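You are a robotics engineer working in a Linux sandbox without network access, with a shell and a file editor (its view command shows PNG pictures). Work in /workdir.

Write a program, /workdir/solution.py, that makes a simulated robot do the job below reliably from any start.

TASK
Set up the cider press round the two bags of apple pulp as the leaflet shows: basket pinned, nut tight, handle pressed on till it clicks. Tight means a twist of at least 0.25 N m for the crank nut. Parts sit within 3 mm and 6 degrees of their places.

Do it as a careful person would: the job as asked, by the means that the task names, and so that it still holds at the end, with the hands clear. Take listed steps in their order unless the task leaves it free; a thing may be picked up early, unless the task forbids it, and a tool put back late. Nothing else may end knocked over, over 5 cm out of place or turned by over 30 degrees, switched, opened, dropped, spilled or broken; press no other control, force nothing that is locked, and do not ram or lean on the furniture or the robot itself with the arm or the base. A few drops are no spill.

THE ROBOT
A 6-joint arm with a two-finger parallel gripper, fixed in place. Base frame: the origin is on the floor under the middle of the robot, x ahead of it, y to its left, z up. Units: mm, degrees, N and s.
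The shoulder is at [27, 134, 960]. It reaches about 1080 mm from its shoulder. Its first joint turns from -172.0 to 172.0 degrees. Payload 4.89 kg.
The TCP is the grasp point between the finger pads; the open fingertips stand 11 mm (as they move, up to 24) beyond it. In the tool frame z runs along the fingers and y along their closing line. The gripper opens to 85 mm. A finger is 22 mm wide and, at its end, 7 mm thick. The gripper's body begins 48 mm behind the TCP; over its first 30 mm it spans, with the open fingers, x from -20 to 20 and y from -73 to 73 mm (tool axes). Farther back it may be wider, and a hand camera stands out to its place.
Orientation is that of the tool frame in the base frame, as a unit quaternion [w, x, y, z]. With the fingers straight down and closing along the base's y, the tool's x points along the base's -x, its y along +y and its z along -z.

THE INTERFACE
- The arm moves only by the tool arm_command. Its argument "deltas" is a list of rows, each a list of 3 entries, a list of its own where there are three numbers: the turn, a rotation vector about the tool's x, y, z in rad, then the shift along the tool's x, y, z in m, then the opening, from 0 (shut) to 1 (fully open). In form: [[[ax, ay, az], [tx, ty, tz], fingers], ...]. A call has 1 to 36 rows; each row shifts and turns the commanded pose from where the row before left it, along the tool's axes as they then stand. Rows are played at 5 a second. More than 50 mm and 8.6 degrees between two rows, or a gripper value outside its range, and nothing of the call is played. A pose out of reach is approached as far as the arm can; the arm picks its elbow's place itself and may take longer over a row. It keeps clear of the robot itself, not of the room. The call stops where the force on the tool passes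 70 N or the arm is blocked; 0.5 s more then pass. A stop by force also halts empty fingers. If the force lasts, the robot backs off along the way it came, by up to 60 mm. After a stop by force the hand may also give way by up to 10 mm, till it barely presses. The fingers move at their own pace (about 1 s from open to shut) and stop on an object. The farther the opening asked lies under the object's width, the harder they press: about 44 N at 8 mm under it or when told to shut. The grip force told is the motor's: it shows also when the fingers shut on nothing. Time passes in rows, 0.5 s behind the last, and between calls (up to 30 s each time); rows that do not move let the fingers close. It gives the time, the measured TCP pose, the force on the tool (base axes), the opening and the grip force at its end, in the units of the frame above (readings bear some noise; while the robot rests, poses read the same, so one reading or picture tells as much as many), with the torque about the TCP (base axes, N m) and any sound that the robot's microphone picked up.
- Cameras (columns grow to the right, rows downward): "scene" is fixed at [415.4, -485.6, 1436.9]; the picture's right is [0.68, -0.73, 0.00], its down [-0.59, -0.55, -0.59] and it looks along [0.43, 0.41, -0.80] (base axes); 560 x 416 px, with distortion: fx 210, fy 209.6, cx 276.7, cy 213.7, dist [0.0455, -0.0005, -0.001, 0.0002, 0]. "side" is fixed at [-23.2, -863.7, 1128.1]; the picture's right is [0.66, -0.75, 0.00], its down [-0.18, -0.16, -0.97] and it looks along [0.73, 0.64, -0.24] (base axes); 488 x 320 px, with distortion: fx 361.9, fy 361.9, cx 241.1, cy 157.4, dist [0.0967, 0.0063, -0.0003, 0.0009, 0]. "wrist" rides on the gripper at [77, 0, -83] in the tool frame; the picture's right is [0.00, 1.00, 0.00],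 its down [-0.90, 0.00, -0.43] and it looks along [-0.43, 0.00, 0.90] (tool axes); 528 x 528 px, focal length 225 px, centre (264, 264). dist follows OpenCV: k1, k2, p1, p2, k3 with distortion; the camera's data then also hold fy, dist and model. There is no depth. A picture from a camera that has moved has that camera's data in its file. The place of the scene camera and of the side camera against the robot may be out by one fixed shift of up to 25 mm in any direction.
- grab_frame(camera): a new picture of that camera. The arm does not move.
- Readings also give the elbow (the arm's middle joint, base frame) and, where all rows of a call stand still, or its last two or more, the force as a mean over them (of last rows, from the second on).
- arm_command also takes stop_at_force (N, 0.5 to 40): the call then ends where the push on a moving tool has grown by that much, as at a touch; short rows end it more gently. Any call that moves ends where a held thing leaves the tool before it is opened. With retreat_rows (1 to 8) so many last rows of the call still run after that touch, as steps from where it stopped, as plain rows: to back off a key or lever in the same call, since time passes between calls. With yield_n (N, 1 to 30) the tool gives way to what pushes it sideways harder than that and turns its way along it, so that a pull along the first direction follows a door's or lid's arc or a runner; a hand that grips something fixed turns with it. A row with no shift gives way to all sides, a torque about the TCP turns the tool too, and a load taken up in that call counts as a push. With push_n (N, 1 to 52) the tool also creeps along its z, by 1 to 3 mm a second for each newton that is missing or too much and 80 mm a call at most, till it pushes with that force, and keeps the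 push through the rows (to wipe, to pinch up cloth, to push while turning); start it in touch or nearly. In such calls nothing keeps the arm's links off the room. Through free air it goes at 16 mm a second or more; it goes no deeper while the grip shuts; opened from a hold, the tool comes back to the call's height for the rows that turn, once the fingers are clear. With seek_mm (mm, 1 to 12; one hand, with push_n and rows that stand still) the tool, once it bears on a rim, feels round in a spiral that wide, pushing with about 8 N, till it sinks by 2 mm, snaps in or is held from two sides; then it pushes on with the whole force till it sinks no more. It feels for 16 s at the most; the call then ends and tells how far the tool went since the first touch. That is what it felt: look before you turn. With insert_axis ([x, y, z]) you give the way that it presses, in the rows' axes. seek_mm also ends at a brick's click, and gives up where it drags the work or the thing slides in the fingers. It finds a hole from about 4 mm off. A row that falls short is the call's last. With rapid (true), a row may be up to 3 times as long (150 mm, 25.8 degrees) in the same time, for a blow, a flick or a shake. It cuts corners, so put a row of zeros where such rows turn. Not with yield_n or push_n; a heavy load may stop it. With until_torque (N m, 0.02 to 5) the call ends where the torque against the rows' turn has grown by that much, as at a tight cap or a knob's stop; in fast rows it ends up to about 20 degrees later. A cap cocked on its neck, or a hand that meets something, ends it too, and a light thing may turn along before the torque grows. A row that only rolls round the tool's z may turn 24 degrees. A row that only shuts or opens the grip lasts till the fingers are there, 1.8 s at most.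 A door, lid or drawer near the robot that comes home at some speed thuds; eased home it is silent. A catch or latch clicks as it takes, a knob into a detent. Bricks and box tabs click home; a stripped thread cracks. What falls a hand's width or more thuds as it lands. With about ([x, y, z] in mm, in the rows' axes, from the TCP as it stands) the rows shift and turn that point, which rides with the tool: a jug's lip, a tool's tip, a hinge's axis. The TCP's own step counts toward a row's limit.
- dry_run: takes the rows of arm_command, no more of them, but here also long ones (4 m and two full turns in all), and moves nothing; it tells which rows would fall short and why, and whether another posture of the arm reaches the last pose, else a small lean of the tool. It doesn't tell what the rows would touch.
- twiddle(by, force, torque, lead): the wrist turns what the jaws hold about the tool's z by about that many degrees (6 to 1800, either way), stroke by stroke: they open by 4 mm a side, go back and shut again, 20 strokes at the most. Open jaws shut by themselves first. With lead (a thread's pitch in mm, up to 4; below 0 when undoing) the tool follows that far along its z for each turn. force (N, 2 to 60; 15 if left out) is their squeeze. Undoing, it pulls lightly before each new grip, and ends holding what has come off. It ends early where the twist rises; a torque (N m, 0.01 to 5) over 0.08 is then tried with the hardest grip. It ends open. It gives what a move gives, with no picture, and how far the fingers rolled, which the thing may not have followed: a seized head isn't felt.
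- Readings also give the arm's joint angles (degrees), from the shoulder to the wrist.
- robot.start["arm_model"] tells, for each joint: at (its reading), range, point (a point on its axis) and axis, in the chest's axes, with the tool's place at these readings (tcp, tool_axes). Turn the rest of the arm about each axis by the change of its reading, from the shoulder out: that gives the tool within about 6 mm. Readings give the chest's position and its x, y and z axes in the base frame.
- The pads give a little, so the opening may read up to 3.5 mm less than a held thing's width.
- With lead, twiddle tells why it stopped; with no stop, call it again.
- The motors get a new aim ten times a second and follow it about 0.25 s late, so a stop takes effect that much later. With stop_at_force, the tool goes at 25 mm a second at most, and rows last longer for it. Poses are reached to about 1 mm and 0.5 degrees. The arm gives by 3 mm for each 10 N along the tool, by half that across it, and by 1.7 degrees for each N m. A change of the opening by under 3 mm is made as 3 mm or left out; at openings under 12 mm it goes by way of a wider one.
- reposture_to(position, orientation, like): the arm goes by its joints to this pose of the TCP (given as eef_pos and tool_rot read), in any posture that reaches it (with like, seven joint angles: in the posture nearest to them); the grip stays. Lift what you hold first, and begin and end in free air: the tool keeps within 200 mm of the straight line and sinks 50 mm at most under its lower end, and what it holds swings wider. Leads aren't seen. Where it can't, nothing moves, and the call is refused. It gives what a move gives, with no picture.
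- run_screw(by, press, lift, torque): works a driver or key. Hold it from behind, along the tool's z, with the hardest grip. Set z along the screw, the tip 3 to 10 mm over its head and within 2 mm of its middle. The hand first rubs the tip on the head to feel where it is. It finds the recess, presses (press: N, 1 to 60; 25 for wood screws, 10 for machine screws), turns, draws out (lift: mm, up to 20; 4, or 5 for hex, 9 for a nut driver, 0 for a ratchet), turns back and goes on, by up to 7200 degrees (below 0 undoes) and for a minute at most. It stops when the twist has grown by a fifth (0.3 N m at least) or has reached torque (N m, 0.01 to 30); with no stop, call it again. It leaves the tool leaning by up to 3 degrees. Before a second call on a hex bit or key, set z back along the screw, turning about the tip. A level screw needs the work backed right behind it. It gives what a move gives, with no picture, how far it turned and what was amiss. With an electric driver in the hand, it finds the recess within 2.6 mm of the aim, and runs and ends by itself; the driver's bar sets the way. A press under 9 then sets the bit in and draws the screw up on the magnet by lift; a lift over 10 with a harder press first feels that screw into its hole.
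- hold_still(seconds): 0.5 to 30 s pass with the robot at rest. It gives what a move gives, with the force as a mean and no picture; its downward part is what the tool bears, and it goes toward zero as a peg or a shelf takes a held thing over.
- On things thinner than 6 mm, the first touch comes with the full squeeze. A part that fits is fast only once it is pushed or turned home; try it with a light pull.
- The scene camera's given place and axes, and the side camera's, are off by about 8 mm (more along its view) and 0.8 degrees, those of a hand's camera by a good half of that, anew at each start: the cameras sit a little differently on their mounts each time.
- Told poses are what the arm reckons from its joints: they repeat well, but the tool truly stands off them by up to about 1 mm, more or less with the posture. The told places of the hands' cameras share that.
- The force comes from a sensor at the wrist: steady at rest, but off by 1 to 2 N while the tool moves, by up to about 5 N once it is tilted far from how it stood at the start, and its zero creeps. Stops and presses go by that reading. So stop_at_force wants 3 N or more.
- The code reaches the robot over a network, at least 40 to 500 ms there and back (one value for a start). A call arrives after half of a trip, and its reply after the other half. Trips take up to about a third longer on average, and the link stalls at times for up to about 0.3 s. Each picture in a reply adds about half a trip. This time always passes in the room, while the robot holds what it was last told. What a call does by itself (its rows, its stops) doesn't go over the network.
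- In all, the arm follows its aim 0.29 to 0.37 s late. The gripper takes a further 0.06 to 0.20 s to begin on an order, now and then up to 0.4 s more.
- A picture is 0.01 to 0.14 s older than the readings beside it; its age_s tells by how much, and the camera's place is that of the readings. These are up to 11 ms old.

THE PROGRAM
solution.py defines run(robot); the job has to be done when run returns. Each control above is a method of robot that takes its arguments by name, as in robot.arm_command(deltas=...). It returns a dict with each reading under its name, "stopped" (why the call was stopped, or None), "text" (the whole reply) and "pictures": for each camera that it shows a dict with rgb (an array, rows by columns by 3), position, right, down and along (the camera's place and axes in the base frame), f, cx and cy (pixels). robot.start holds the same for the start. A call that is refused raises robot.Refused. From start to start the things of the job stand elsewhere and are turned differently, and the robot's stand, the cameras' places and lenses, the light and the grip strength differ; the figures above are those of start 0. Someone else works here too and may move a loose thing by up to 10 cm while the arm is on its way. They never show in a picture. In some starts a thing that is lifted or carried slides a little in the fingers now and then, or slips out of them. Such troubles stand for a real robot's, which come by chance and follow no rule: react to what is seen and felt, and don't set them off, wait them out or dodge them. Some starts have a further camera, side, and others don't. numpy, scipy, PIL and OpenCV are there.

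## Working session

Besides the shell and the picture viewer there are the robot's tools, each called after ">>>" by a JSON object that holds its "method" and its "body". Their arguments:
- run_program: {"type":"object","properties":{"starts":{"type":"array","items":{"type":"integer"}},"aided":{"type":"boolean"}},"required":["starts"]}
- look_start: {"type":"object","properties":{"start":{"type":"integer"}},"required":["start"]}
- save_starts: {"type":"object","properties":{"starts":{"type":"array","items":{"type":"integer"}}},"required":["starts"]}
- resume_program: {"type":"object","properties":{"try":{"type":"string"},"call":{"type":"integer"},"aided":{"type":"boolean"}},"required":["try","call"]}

Start 0 reads:
time: 0.0
eef_pos: [397.7, 221.2, 1103.2]
tool_rot: [0.001, 0.0, 1.0, 0.0]
contact_force: [0.0, 0.0, 0.0]
wrist_torque: [0.0, 0.0, 0.0]
opening: 85.2
finger_force: 0.0
joint angles: [13.9, -15.1, 0.0, 108.8, 93.8, 90.0, 13.8]
elbow: [-49.0, -19.9, 1369.8]
chest position: [-0.0, -0.0, 960.0]
chest axes: [[1.0, 0.0, 0.0], [0.0, 1.0, 0.0], [0.0, 0.0, 1.0]]
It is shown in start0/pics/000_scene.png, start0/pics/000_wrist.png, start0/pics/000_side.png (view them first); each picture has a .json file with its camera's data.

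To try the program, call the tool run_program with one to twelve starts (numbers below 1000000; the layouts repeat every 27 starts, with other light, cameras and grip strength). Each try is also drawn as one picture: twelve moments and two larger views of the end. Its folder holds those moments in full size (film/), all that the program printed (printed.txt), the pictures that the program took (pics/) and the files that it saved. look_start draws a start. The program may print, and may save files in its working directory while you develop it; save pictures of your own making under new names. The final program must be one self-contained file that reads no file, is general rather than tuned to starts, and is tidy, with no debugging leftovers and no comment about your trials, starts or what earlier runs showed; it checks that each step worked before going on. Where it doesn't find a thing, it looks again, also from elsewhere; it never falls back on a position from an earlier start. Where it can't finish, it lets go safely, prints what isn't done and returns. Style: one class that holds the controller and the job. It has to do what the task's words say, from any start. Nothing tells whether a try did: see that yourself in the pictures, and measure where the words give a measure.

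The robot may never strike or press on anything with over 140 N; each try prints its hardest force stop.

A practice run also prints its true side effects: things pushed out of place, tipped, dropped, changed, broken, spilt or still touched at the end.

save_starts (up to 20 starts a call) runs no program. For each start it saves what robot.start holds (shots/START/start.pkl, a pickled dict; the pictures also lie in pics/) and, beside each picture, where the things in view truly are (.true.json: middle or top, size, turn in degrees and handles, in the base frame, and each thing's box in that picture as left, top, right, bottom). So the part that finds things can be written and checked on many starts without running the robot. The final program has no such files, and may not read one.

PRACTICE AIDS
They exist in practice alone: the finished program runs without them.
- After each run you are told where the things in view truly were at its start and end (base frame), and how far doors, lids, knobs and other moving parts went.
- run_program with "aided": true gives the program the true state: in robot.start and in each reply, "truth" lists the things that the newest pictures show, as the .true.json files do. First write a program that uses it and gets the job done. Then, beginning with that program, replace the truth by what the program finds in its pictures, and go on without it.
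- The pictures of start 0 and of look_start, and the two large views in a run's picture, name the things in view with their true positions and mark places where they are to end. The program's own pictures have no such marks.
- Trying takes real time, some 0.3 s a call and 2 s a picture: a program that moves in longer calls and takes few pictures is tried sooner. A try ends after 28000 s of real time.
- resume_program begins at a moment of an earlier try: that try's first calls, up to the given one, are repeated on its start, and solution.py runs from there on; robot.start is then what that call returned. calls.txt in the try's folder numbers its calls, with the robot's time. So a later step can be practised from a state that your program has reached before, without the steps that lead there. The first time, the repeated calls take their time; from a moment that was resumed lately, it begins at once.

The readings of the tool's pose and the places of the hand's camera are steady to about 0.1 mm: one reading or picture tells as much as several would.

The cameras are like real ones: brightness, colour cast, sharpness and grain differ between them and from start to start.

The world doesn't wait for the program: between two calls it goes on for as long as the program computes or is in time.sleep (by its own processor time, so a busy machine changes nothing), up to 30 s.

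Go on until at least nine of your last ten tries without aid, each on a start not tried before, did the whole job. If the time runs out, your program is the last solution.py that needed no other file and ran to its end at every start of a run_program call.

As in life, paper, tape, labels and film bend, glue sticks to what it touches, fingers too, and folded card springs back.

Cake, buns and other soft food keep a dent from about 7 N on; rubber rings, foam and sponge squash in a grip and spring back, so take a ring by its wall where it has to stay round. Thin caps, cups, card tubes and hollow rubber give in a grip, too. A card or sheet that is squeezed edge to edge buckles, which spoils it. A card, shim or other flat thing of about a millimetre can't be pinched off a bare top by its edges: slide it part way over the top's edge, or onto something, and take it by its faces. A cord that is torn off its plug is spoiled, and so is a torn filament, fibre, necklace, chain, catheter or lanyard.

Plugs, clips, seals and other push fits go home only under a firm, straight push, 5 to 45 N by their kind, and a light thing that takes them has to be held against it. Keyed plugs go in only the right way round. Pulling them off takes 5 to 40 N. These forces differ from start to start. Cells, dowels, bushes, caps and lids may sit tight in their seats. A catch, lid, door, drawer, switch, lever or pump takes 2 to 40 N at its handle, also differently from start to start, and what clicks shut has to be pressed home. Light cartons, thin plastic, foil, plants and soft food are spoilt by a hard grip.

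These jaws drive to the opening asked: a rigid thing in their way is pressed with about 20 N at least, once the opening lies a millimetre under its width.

```bash
cd /workdir; ls -laR . | head -50; cat start0/pics/*.json; nproc; python3 -c "import cv2, scipy, numpy; print(cv2.__version__, scipy.__version__, numpy.__version__)"
```

```text
.:
total 16
drwxr-xr-x  4 agent agent 4096 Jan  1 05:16 .
drwxr-xr-x 22 root  root  4096 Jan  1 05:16 ..
drwxr-xr-x  2 agent agent 4096 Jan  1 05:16 pics
drwxr-xr-x  3 agent agent 4096 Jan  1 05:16 start0

./pics:
total 8
drwxr-xr-x 2 agent agent 4096 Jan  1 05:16 .
drwxr-xr-x 4 agent agent 4096 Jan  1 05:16 ..

./start0:
total 12
drwxr-xr-x 3 agent agent 4096 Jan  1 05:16 .
drwxr-xr-x 4 agent agent 4096 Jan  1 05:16 ..
drwxr-xr-x 2 agent agent 4096 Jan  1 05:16 pics

./start0/pics:
total 1140
drwxr-xr-x 2 agent agent   4096 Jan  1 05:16 .
drwxr-xr-x 3 agent agent   4096 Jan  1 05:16 ..
-rw-r--r-- 1 agent agent    274 Jan  1  1970 000_scene.json
-rw-r--r-- 1 agent agent 414664 Jan  1  1970 000_scene.png
-rw-r--r-- 1 agent agent    272 Jan  1  1970 000_side.json
-rw-r--r-- 1 agent agent 296298 Jan  1  1970 000_side.png
-rw-r--r-- 1 agent agent    193 Jan  1  1970 000_wrist.json
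-rw-r--r-- 1 agent agent 429243 Jan  1  1970 000_wrist.png
{"position": [415.4, -485.6, 1436.9], "right": [0.6848, -0.7288, 0.0], "down": [-0.5862, -0.5508, -0.5941], "along": [0.433, 0.4068, -0.8044], "f": 210.0, "cx": 276.7, "cy": 213.7, "fy": 209.6, "dist": [0.0455, -0.0005, -0.001, 0.0002, 0], "model": "radial", "age_s": 0.107}{"position": [-23.2, -863.7, 1128.1], "right": [0.6575, -0.7535, 0.0], "down": [-0.1834, -0.16, -0.9699], "along": [0.7308, 0.6377, -0.2434], "f": 361.9, "cx": 241.1, "cy": 157.4, "fy": 361.9, "dist": [0.0967, 0.0063, -0.0003, 0.0009, 0], "model": "radial", "age_s": 0.09}{"position": [320.4, 221.2, 1186.0], "right": [-0.0008, 1.0, -0.0012], "down": [0.9018, 0.0014, 0.432], "along": [0.432, -0.0008, -0.9018], "f": 225.4, "cx": 264.0, "cy": 264.0, "age_s": 0.085}2
4.12.0 1.16.1 2.3.5
```

View /workdir/start0/pics/000_scene.png

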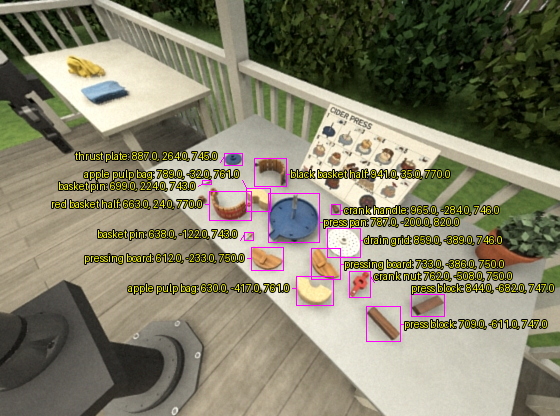

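View /workdir/start0/pics/000_wrist.png

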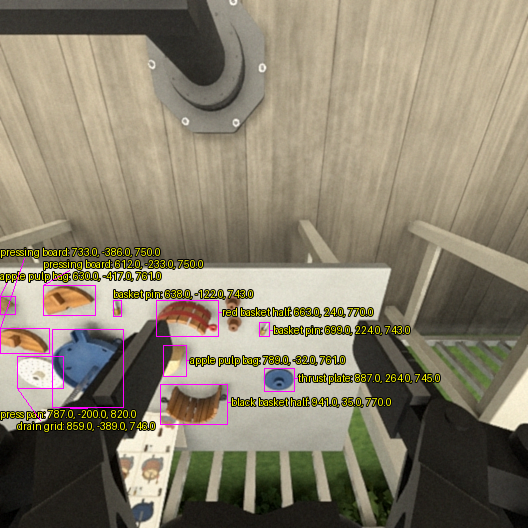

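View /workdir/start0/pics/000_side.png

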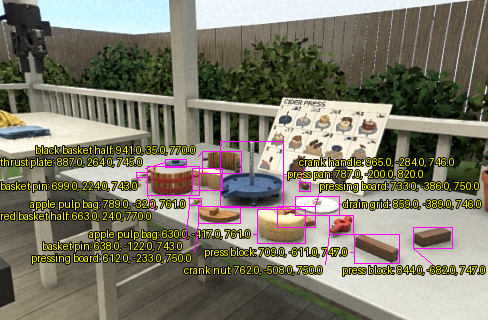

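>>> {"method": "save_starts", "body": {"starts": [0,1,2,3,4,5,6,7,8,9,10,11,12,13,14,15,16,17,18,19]}}

```text
shots/0: start.pkl, pics/000_scene.true.json, pics/000_wrist.true.json, pics/000_side.true.json
shots/1: start.pkl, pics/000_scene.true.json, pics/000_wrist.true.json, pics/000_side.true.json
shots/2: start.pkl, pics/000_scene.true.json, pics/000_wrist.true.json, pics/000_side.true.json
shots/3: start.pkl, pics/000_scene.true.json, pics/000_wrist.true.json, pics/000_side.true.json
shots/4: start.pkl, pics/000_scene.true.json, pics/000_wrist.true.json, pics/000_side.true.json
shots/5: start.pkl, pics/000_scene.true.json, pics/000_wrist.true.json, pics/000_side.true.json
shots/6: start.pkl, pics/000_scene.true.json, pics/000_wrist.true.json, pics/000_side.true.json
shots/7: start.pkl, pics/000_scene.true.json, pics/000_wrist.true.json, pics/000_side.true.json
shots/8: start.pkl, pics/000_scene.true.json, pics/000_wrist.true.json, pics/000_side.true.json
shots/9: start.pkl, pics/000_scene.true.json, pics/000_wrist.true.json, pics/000_side.true.json
shots/10: start.pkl, pics/000_scene.true.json, pics/000_wrist.true.json, pics/000_side.true.json
shots/11: start.pkl, pics/000_scene.true.json, pics/000_wrist.true.json, pics/000_side.true.json
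shots/12: start.pkl, pics/000_scene.true.json, pics/000_wrist.true.json, pics/000_side.true.json
shots/13: start.pkl, pics/000_scene.true.json, pics/000_wrist.true.json, pics/000_side.true.json
shots/14: start.pkl, pics/000_scene.true.json, pics/000_wrist.true.json, pics/000_side.true.json
shots/15: start.pkl, pics/000_scene.true.json, pics/000_wrist.true.json, pics/000_side.true.json
shots/16: start.pkl, pics/000_scene.true.json, pics/000_wrist.true.json, pics/000_side.true.json
shots/17: start.pkl, pics/000_scene.true.json, pics/000_wrist.true.json, pics/000_side.true.json
shots/18: start.pkl, pics/000_scene.true.json, pics/000_wrist.true.json, pics/000_side.true.json
shots/19: start.pkl, pics/000_scene.true.json, pics/000_wrist.true.json, pics/000_side.true.json
```

>>> {"method": "look_start", "body": {"start": 1}}

```text
time: 0.0
eef_pos: [121.0, 423.3, 1093.6]
tool_rot: [0.001, 0.0, 1.0, 0.0]
contact_force: [0.0, 0.0, 0.0]
wrist_torque: [0.0, 0.0, 0.0]
opening: 85.2
finger_force: 0.1
joint angles: [63.6, -11.4, 0.0, 107.4, 96.1, 90.1, 63.6]
elbow: [16.1, -72.0, 1377.1]
chest position: [0.0, -0.1, 960.0]
chest axes: [[1.0, 0.0, 0.0], [0.0, 1.0, 0.0], [0.0, 0.0, 1.0]]
pictures: runs/002_start1/pics/000_scene.png, runs/002_start1/pics/000_wrist.png, runs/002_start1/pics/000_side.png
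```

```bash
cd /workdir; cat shots/0/pics/000_scene.true.json; echo; ls shots/0/pics; python3 -c "
import pickle
d=pickle.load(open('shots/0/start.pkl','rb'))
for k,v in d.items():
    if k=='pictures':
        for c,p in v.items(): print(c,{a:(b if a!='rgb' else b.shape) for a,b in p.items()})
    else: print(k,v)
"
```

```text
{"time_s": 0.0, "things": [{"name": "press pan", "centre": [787.0, -200.0, 820.0], "size": [187.0, 214.0, 171.0], "yaw": -90.0, "tilt": 0, "foot_top_z": [735.0, 906.0], "box": [268, 193, 319, 242]}, {"name": "drain grid", "centre": [859.0, -389.0, 746.0], "size": [117.0, 117.0, 22.0], "yaw": -81.0, "tilt": 0, "foot_top_z": [735.0, 757.0], "box": [327, 228, 360, 257]}, {"name": "apple pulp bag", "centre": [789.0, -32.0, 761.0], "size": [113.0, 54.0, 52.0], "yaw": -83.0, "tilt": 0, "foot_top_z": [735.0, 787.0], "box": [246, 188, 270, 211]}, {"name": "apple pulp bag", "centre": [630.0, -417.0, 761.0], "size": [113.0, 54.0, 52.0], "yaw": 109.0, "tilt": 0, "foot_top_z": [735.0, 787.0], "box": [296, 276, 333, 305]}, {"name": "black basket half", "centre": [941.0, 35.0, 770.0], "size": [181.0, 79.0, 70.0], "yaw": -86.0, "tilt": 0, "foot_top_z": [735.0, 805.0], "box": [254, 158, 286, 186]}, {"name": "red basket half", "centre": [663.0, 24.0, 770.0], "size": [181.0, 79.0, 70.0], "yaw": 113.0, "tilt": 0, "foot_top_z": [735.0, 805.0], "box": [209, 191, 251, 220]}, {"name": "basket pin", "centre": [699.0, 224.0, 743.0], "size": [15.0, 15.0, 39.0], "yaw": 65.0, "tilt": 90, "foot_top_z": [735.0, 750.0], "box": [202, 180, 211, 184]}, {"name": "basket pin", "centre": [638.0, -122.0, 743.0], "size": [15.0, 15.0, 39.0], "yaw": 89.0, "tilt": 90, "foot_top_z": [735.0, 750.0], "box": [244, 232, 253, 240]}, {"name": "pressing board", "centre": [612.0, -233.0, 750.0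], "size": [116.0, 56.0, 30.0], "yaw": 107.0, "tilt": 0, "foot_top_z": [735.0, 765.0], "box": [251, 247, 283, 270]}, {"name": "pressing board", "centre": [733.0, -386.0, 750.0], "size": [116.0, 56.0, 30.0], "yaw": 73.0, "tilt": 0, "foot_top_z": [735.0, 765.0], "box": [311, 248, 340, 279]}, {"name": "press block", "centre": [844.0, -682.0, 747.0], "size": [24.0, 84.0, 24.0], "yaw": 65.0, "tilt": 0, "foot_top_z": [735.0, 759.0], "box": [411, 294, 444, 316]}, {"name": "press block", "centre": [709.0, -611.0, 747.0], "size": [24.0, 84.0, 24.0], "yaw": -10.0, "tilt": 0, "foot_top_z": [735.0, 759.0], "box": [366, 306, 400, 341]}, {"name": "thrust plate", "centre": [887.0, 264.0, 745.0], "size": [84.0, 84.0, 20.0], "yaw": 100.0, "tilt": 0, "foot_top_z": [735.0, 755.0], "box": [224, 153, 242, 165]}, {"name": "crank nut", "centre": [762.0, -508.0, 750.0], "size": [98.0, 40.0, 31.0], "yaw": -180.0, "tilt": 0, "foot_top_z": [735.0, 766.0], "box": [349, 271, 370, 297]}, {"name": "crank handle", "centre": [965.0, -284.0, 746.0], "size": [23.0, 23.0, 38.0], "yaw": 57.0, "tilt": 85, "foot_top_z": [733.0, 759.0], "box": [331, 204, 340, 214]}]}
000_scene.json
000_scene.png
000_scene.true.json
000_side.json
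000_side.png
000_side.true.json
000_wrist.json
000_wrist.png
000_wrist.true.json
stopped None
text time: 0.0
eef_pos: [397.7, 221.2, 1103.2]
tool_rot: [0.001, 0.0, 1.0, 0.0]
contact_force: [0.0, 0.0, 0.0]
wrist_torque: [0.0, 0.0, 0.0]
opening: 85.2
finger_force: 0.0
joint angles: [13.9, -15.1, 0.0, 108.8, 93.8, 90.0, 13.8]
elbow: [-49.0, -19.9, 1369.8]
chest position: [-0.0, -0.0, 960.0]
chest axes: [[1.0, 0.0, 0.0], [0.0, 1.0, 0.0], [0.0, 0.0, 1.0]]
time 0.0
eef_pos [397.7, 221.2, 1103.2]
tool_rot [0.001, 0.0, 1.0, 0.0]
contact_force [0.0, 0.0, 0.0]
wrist_torque [0.0, 0.0, 0.0]
opening 85.2
finger_force 0.0
joint angles [13.9, -15.1, 0.0, 108.8, 93.8, 90.0, 13.8]
elbow [-49.0, -19.9, 1369.8]
chest position [-0.0, -0.0, 960.0]
chest axes [[1.0, 0.0, 0.0], [0.0, 1.0, 0.0], [0.0, 0.0, 1.0]]
scene {'position': array([ 415.4, -485.6, 1436.9]), 'right': array([ 0.6848, -0.7288,  0.    ]), 'down': array([-0.5862, -0.5508, -0.5941]), 'along': array([ 0.433 ,  0.4068, -0.8044]), 'f': 210.0, 'cx': 276.7, 'cy': 213.7, 'fy': 209.6, 'dist': array([ 0.0455, -0.0005, -0.001 ,  0.0002,  0.    ]), 'model': 'radial', 'age_s': 0.107, 'rgb': (416, 560, 3)}
wrist {'position': array([ 320.4,  221.2, 1186. ]), 'right': array([-8.0e-04,  1.0e+00, -1.2e-03]), 'down': array([0.9018, 0.0014, 0.432 ]), 'along': array([ 4.320e-01, -8.000e-04, -9.018e-01]), 'f': 225.4, 'cx': 264.0, 'cy': 264.0, 'age_s': 0.085, 'rgb': (528, 528, 3)}
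side {'position': array([ -23.2, -863.7, 1128.1]), 'right': array([ 0.6575, -0.7535,  0.    ]), 'down': array([-0.1834, -0.16  , -0.9699]), 'along': array([ 0.7308,  0.6377, -0.2434]), 'f': 361.9, 'cx': 241.1, 'cy': 157.4, 'fy': 361.9, 'dist': array([ 0.0967,  0.0063, -0.0003,  0.0009,  0.    ]), 'model': 'radial', 'age_s': 0.09, 'rgb': (320, 488, 3)}
arm_model {'at': [13.85, -15.12, 0.0, 108.8, 93.77, 90.02, 13.81], 'range': [[-170.0, 170.0], [-95.0, 112.0], [0.0, 0.0], [2.0, 164.0], [-66.0, 273.0], [-170.0, 170.0], [-175.0, 175.0]], 'point': [[60.0, 0.0, 0.0], [27.0, 134.0, 0.0], [27.0, 134.0, 0.0], [-49.3, -19.7, 410.3], [330.5, 73.9, 385.1], [300.1, 197.2, 385.1], [397.3, 221.2, 285.3]], 'axis': [[0.0, 0.0, 1.0], [-0.2394, 0.9709, 0.0], [0.0, 0.0, 0.0], [-0.2394, 0.9709, 0.0], [0.2394, -0.9709, 0.0], [-0.9709, -0.2394, -0.0015], [0.0016, 0.0, -1.0]], 'slides': [False, False, False, False, False, False, False], 'tcp': [397.6, 221.2, 143.2], 'tool_axes': [[-1.0, -0.0007, -0.0016], [-0.0007, 1.0, 0.0], [0.0016, 0.0, -1.0]]}
```

View /workdir/runs/002_start1/pics/000_scene.png

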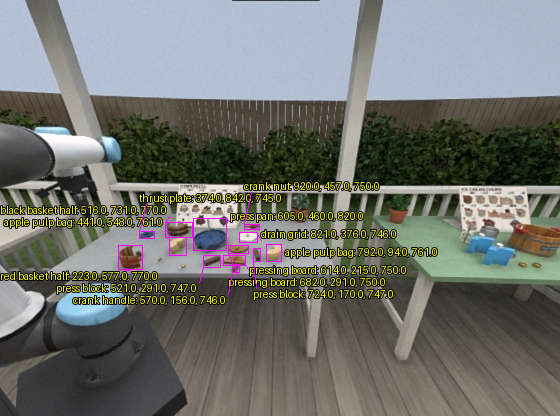

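```bash
cd /workdir; mkdir -p tmp; cat > tmp/mont.py <<'E'
import pickle, numpy as np, cv2, json, sys
for cam in ['scene','wrist','side']:
    ims=[]
    for s in range(20):
        d=pickle.load(open(f'shots/{s}/start.pkl','rb'))
        p=d['pictures'].get(cam)
        im=p['rgb'][:,:,::-1].copy() if p else np.zeros((10,10,3),np.uint8)
        im=cv2.resize(im,(400,320 if cam!='wrist' else 400),interpolation=cv2.INTER_AREA)
        cv2.putText(im,str(s),(5,25),0,0.9,(0,0,255),2)
        ims.append(im)
    cv2.imwrite(f'tmp/m_{cam}.png',np.vstack([np.hstack(ims[i:i+5]) for i in range(0,20,5)]))
for s in range(20):
    d=pickle.load(open(f'shots/{s}/start.pkl','rb'))
    print(s,d['eef_pos'],d['chest position'],d['joint angles'],{c:(p['rgb'].shape[:2],p['f'],p['position'].tolist()) for c,p in d['pictures'].items()})
E
python3 tmp/mont.py
```

```text
0 [397.7, 221.2, 1103.2] [-0.0, -0.0, 960.0] [13.9, -15.1, 0.0, 108.8, 93.8, 90.0, 13.8] {'scene': ((416, 560), 210.0, [415.4, -485.6, 1436.9]), 'wrist': ((528, 528), 225.4, [320.4, 221.2, 1186.0]), 'side': ((320, 488), 361.9, [-23.2, -863.7, 1128.1])}
1 [121.0, 423.3, 1093.6] [0.0, -0.1, 960.0] [63.6, -11.4, 0.0, 107.4, 96.1, 90.1, 63.6] {'scene': ((416, 560), 219.2, [72.7, -626.8, 1451.3]), 'wrist': ((528, 528), 225.4, [43.8, 423.4, 1176.6]), 'side': ((320, 488), 395.1, [-337.7, 694.8, 1281.6])}
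2 [374.7, -389.0, 1077.4] [0.1, 0.1, 959.9] [-66.6, -0.6, 0.0, 100.3, 99.7, 89.9, -66.6] {'scene': ((416, 560), 208.5, [64.2, -648.6, 1433.0]), 'wrist': ((528, 528), 225.4, [297.8, -389.3, 1160.1]), 'side': ((320, 488), 429.0, [422.7, 466.9, 1172.2])}
3 [265.9, -342.7, 1117.2] [0.0, -0.1, 960.1] [-78.6, -15.8, 0.0, 107.2, 91.5, 90.0, -78.6] {'scene': ((416, 560), 274.3, [402.6, -487.0, 1433.1]), 'wrist': ((528, 528), 225.4, [188.6, -342.6, 1200.1]), 'side': ((320, 488), 429.0, [-47.6, -936.0, 1244.4])}
4 [422.5, 207.7, 1057.4] [-0.1, -0.1, 960.1] [11.1, -12.1, 0.0, 113.3, 101.3, 90.0, 11.2] {'scene': ((416, 560), 184.2, [220.9, 636.9, 1432.5]), 'wrist': ((528, 528), 225.4, [345.8, 207.9, 1140.1]), 'side': ((320, 488), 339.3, [-312.6, 935.0, 1242.0])}
5 [375.9, -354.2, 1119.8] [-0.4, -0.1, 959.9] [-64.7, -4.8, 0.0, 97.9, 93.0, 90.0, -64.7] {'scene': ((416, 560), 254.7, [232.0, -504.3, 1432.4]), 'wrist': ((528, 528), 225.4, [299.5, -354.6, 1202.9]), 'side': ((320, 488), 393.0, [431.2, 356.7, 1112.9])}
6 [402.3, -196.4, 1017.2] [0.1, 0.1, 960.1] [-49.6, -14.1, 0.0, 120.9, 106.7, 90.2, -49.7] {'scene': ((416, 560), 184.2, [232.0, -495.5, 1432.5]), 'wrist': ((528, 528), 225.4, [325.3, -196.6, 1100.2]), 'side': ((320, 488), 374.8, [-462.3, -601.8, 1112.6])}
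7 [361.9, 397.3, 1053.7] [0.1, 0.2, 959.9] [37.2, -0.2, 0.0, 103.3, 103.2, 90.0, 37.2] {'scene': ((416, 560), 184.2, [414.8, 506.2, 1433.8]), 'wrist': ((528, 528), 225.4, [284.6, 397.3, 1136.5]), 'side': ((320, 488), 371.3, [-165.0, 901.4, 1143.0])}
8 [425.6, -257.1, 1114.3] [0.1, 0.0, 959.9] [-52.6, -8.7, 0.0, 102.2, 93.4, 90.0, -52.6] {'scene': ((416, 560), 222.9, [226.0, 620.0, 1288.0]), 'wrist': ((528, 528), 225.4, [348.5, -257.1, 1197.0]), 'side': ((320, 488), 382.2, [67.0, 448.0, 1287.2])}
9 [542.0, -143.2, 1106.1] [0.1, 0.1, 959.9] [-32.0, -0.8, 0.0, 96.2, 95.5, 90.0, -32.0] {'scene': ((416, 560), 187.0, [219.1, 621.1, 1444.4]), 'wrist': ((528, 528), 225.4, [465.3, -143.1, 1188.9]), 'side': ((320, 488), 402.9, [-12.1, 636.5, 1234.7])}
10 [440.8, -120.9, 1055.8] [0.2, 0.1, 959.9] [-37.2, -14.8, 0.0, 115.6, 100.8, 90.0, -37.2] {'scene': ((416, 560), 192.4, [395.4, -636.1, 1433.2]), 'wrist': ((528, 528), 225.4, [363.8, -120.7, 1138.5]), 'side': ((320, 488), 350.2, [-466.4, -673.3, 1299.2])}
11 [362.2, -372.6, 1042.7] [-0.0, -0.1, 959.9] [-67.2, -2.5, 0.0, 107.2, 104.8, 90.1, -67.3] {'scene': ((416, 560), 184.2, [222.7, -644.3, 1271.1]), 'wrist': ((528, 528), 225.4, [285.7, -372.7, 1125.6]), 'side': ((320, 488), 429.0, [-767.6, -955.9, 1423.2])}
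12 [541.6, 117.6, 1030.4] [0.1, 0.1, 960.0] [-1.9, 0.3, 0.0, 106.4, 106.6, 90.0, -1.9] {'scene': ((416, 560), 289.4, [410.6, 626.6, 1280.5]), 'wrist': ((528, 528), 225.4, [464.5, 117.4, 1113.5]), 'side': ((320, 488), 393.0, [302.7, -670.5, 1302.2])}
13 [205.0, 496.3, 1062.5] [0.0, -0.1, 959.8] [58.7, 2.1, 0.0, 99.7, 101.8, 90.0, 58.8] {'scene': ((416, 560), 198.6, [397.5, 635.9, 1433.0]), 'wrist': ((528, 528), 225.4, [127.8, 496.0, 1145.4]), 'side': ((320, 488), 429.0, [985.2, -807.4, 1172.2])}
14 [559.1, 39.0, 1045.9] [0.0, -0.0, 960.0] [-11.1, 0.4, 0.0, 104.0, 104.4, 90.0, -11.0] {'scene': ((416, 560), 186.0, [404.0, -487.6, 1433.0]), 'wrist': ((528, 528), 225.4, [482.5, 39.3, 1128.7]), 'side': ((320, 488), 398.1, [58.3, -966.0, 1199.4])}
15 [183.6, -500.0, 1072.0] [-0.1, 0.0, 960.0] [-91.2, 1.6, 0.0, 98.8, 100.3, 89.9, -91.2] {'scene': ((416, 560), 262.6, [225.9, -643.8, 1431.6]), 'wrist': ((528, 528), 225.4, [106.9, -499.8, 1154.8]), 'side': ((320, 488), 429.0, [903.0, 675.6, 1238.0])}
16 [544.8, -132.3, 1110.8] [0.1, -0.0, 960.0] [-30.7, -0.9, 0.0, 95.6, 94.8, 90.0, -30.7] {'scene': ((416, 560), 222.2, [397.0, 478.6, 1437.3]), 'wrist': ((528, 528), 225.4, [467.7, -132.4, 1193.5]), 'side': ((320, 488), 429.0, [43.9, 1056.7, 1169.1])}
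17 [425.7, -85.2, 1061.6] [0.0, 0.1, 960.0] [-34.0, -18.8, 0.0, 117.4, 98.7, 90.0, -34.1] {'scene': ((416, 560), 245.6, [408.5, 479.6, 1437.7]), 'wrist': ((528, 528), 225.4, [348.7, -85.1, 1144.6]), 'side': ((320, 488), 381.1, [576.9, -959.1, 1112.6])}
18 [553.5, 195.7, 1043.2] [0.0, -0.0, 960.0] [7.0, 4.6, 0.0, 99.9, 104.5, 90.0, 7.0] {'scene': ((416, 560), 201.9, [405.3, 495.6, 1430.7]), 'wrist': ((528, 528), 225.4, [476.6, 196.0, 1126.3]), 'side': ((320, 488), 361.7, [-353.8, 761.4, 1091.2])}
19 [483.5, -289.4, 1106.6] [0.0, -0.2, 960.0] [-49.5, 0.7, 0.0, 94.7, 95.3, 90.0, -49.4] {'scene': ((416, 560), 229.9, [416.8, 477.6, 1283.8]), 'wrist': ((528, 528), 225.4, [406.8, -289.4, 1189.2]), 'side': ((320, 488), 413.9, [40.3, -672.4, 1251.3])}
```

View /workdir/tmp/m_scene.png

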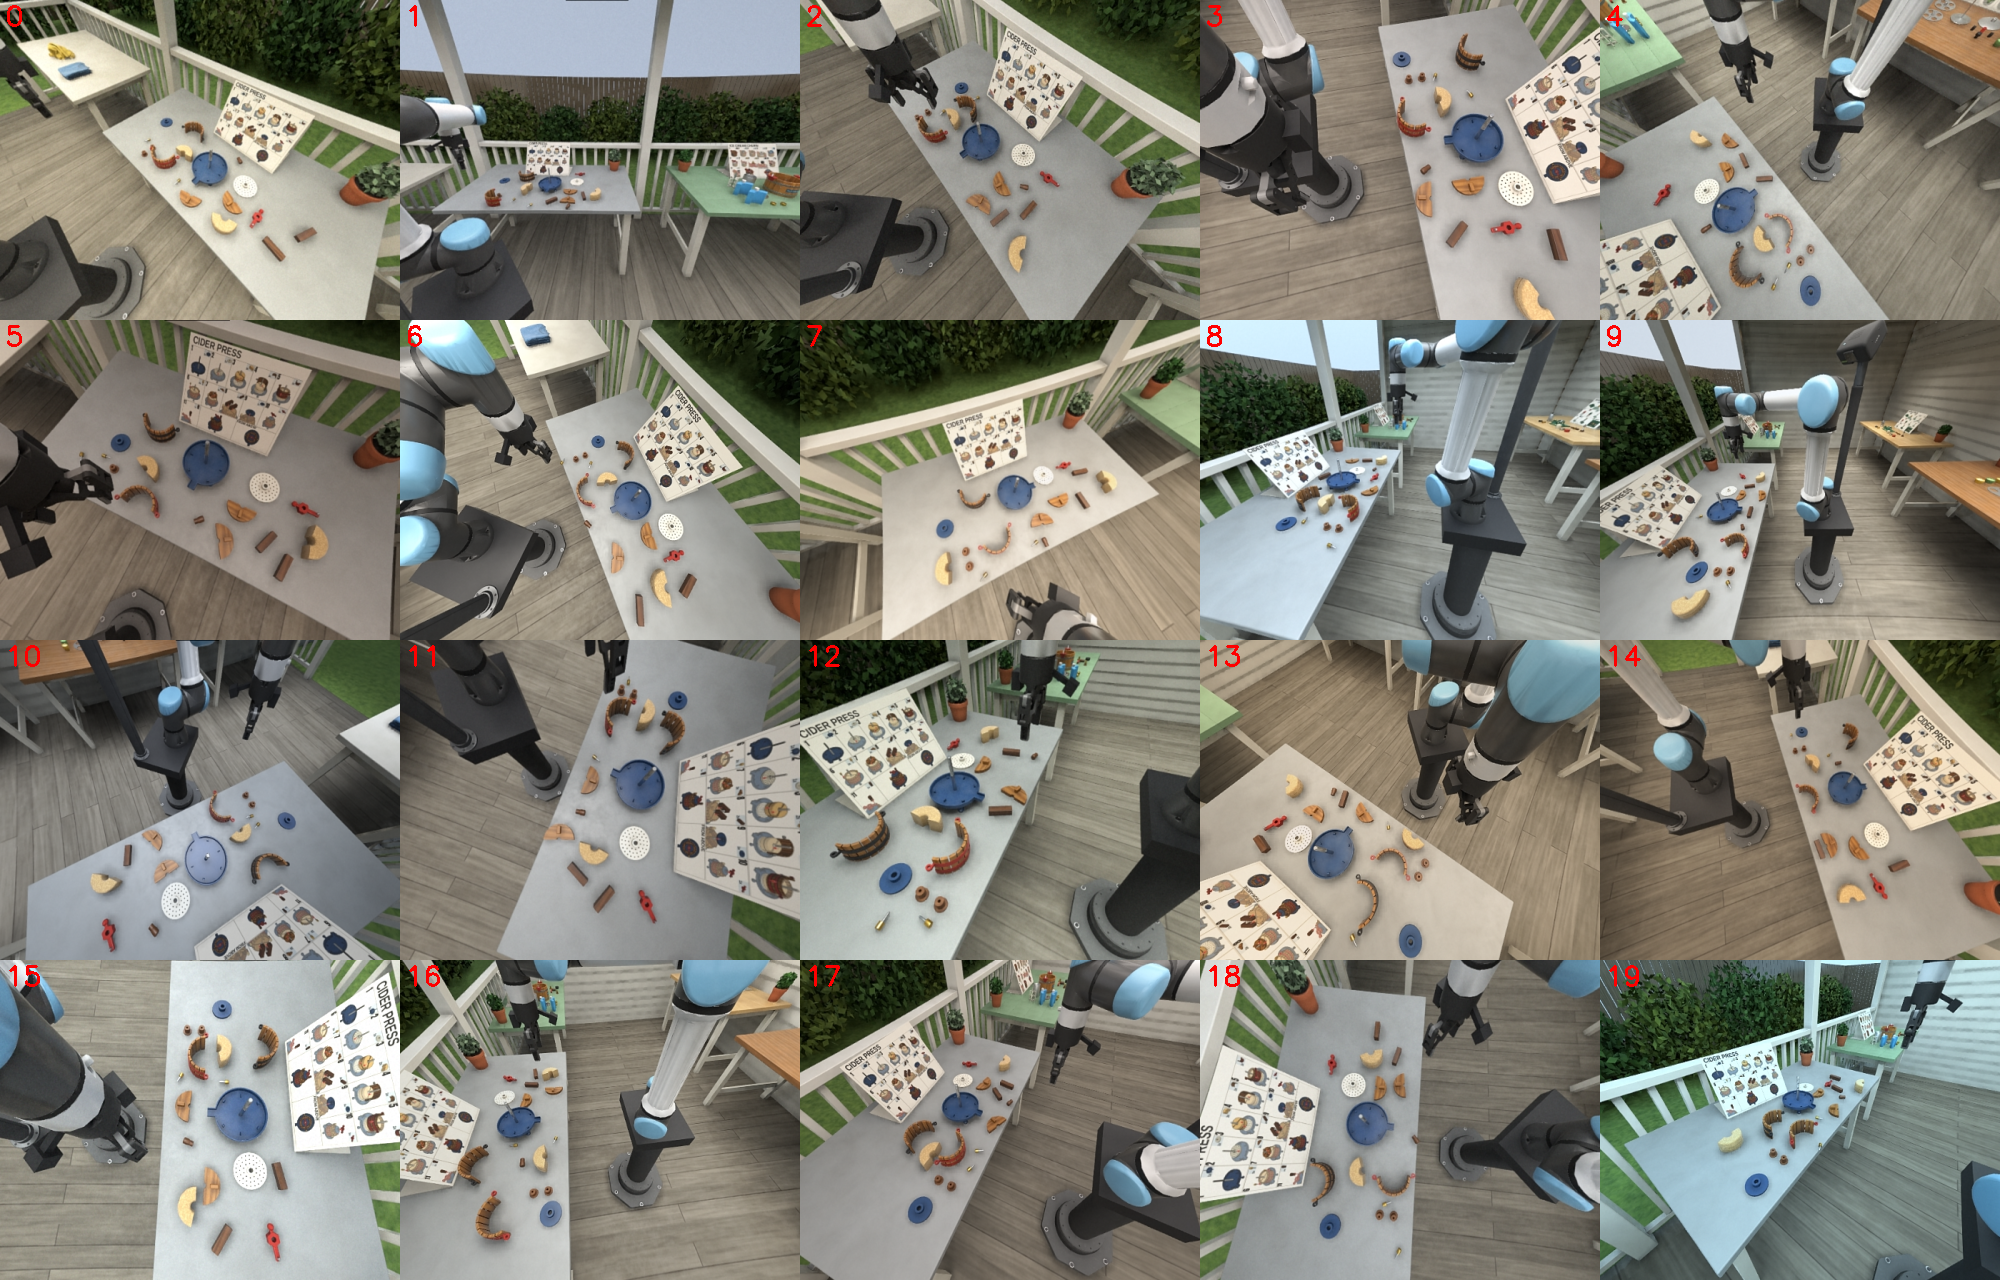

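View /workdir/tmp/m_wrist.png

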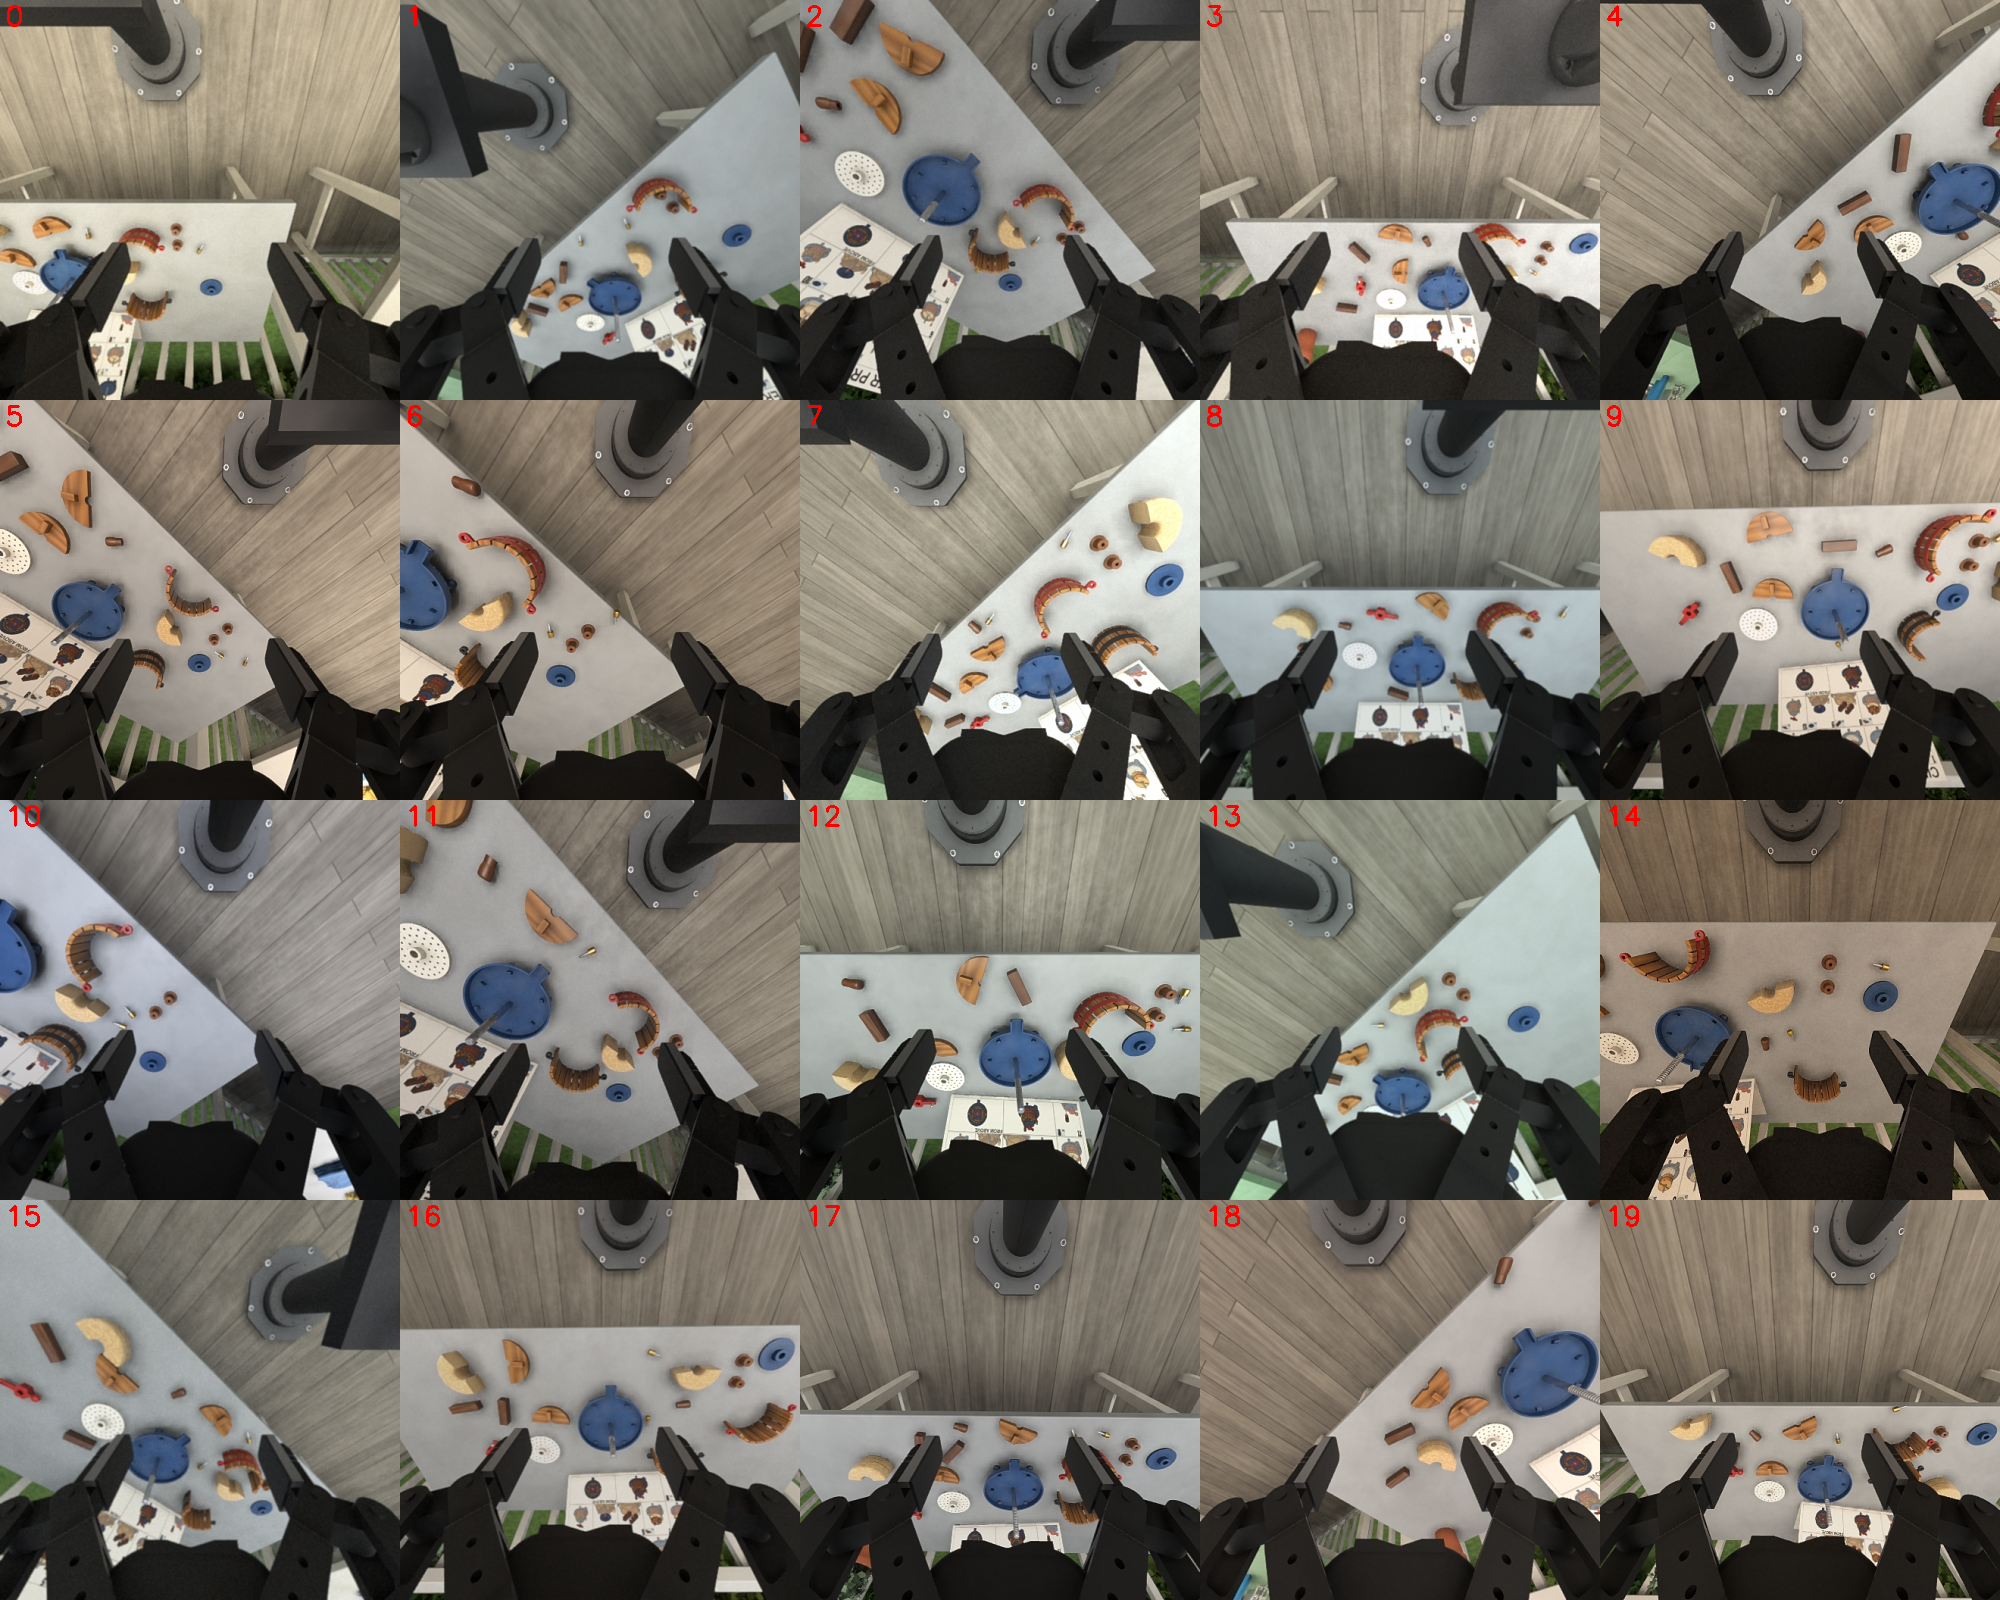

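>>> {"method": "save_starts", "body": {"starts": [20,21,22,23,24,25,26,27,28,29]}}

```text
shots/20: start.pkl, pics/000_scene.true.json, pics/000_wrist.true.json, pics/000_side.true.json
shots/21: start.pkl, pics/000_scene.true.json, pics/000_wrist.true.json, pics/000_side.true.json
shots/22: start.pkl, pics/000_scene.true.json, pics/000_wrist.true.json, pics/000_side.true.json
shots/23: start.pkl, pics/000_scene.true.json, pics/000_wrist.true.json, pics/000_side.true.json
shots/24: start.pkl, pics/000_scene.true.json, pics/000_wrist.true.json, pics/000_side.true.json
shots/25: start.pkl, pics/000_scene.true.json, pics/000_wrist.true.json, pics/000_side.true.json
shots/26: start.pkl, pics/000_scene.true.json, pics/000_wrist.true.json, pics/000_side.true.json
shots/27: start.pkl, pics/000_scene.true.json, pics/000_wrist.true.json, pics/000_side.true.json
shots/28: start.pkl, pics/000_scene.true.json, pics/000_wrist.true.json, pics/000_side.true.json
shots/29: start.pkl, pics/000_scene.true.json, pics/000_wrist.true.json, pics/000_side.true.json
```

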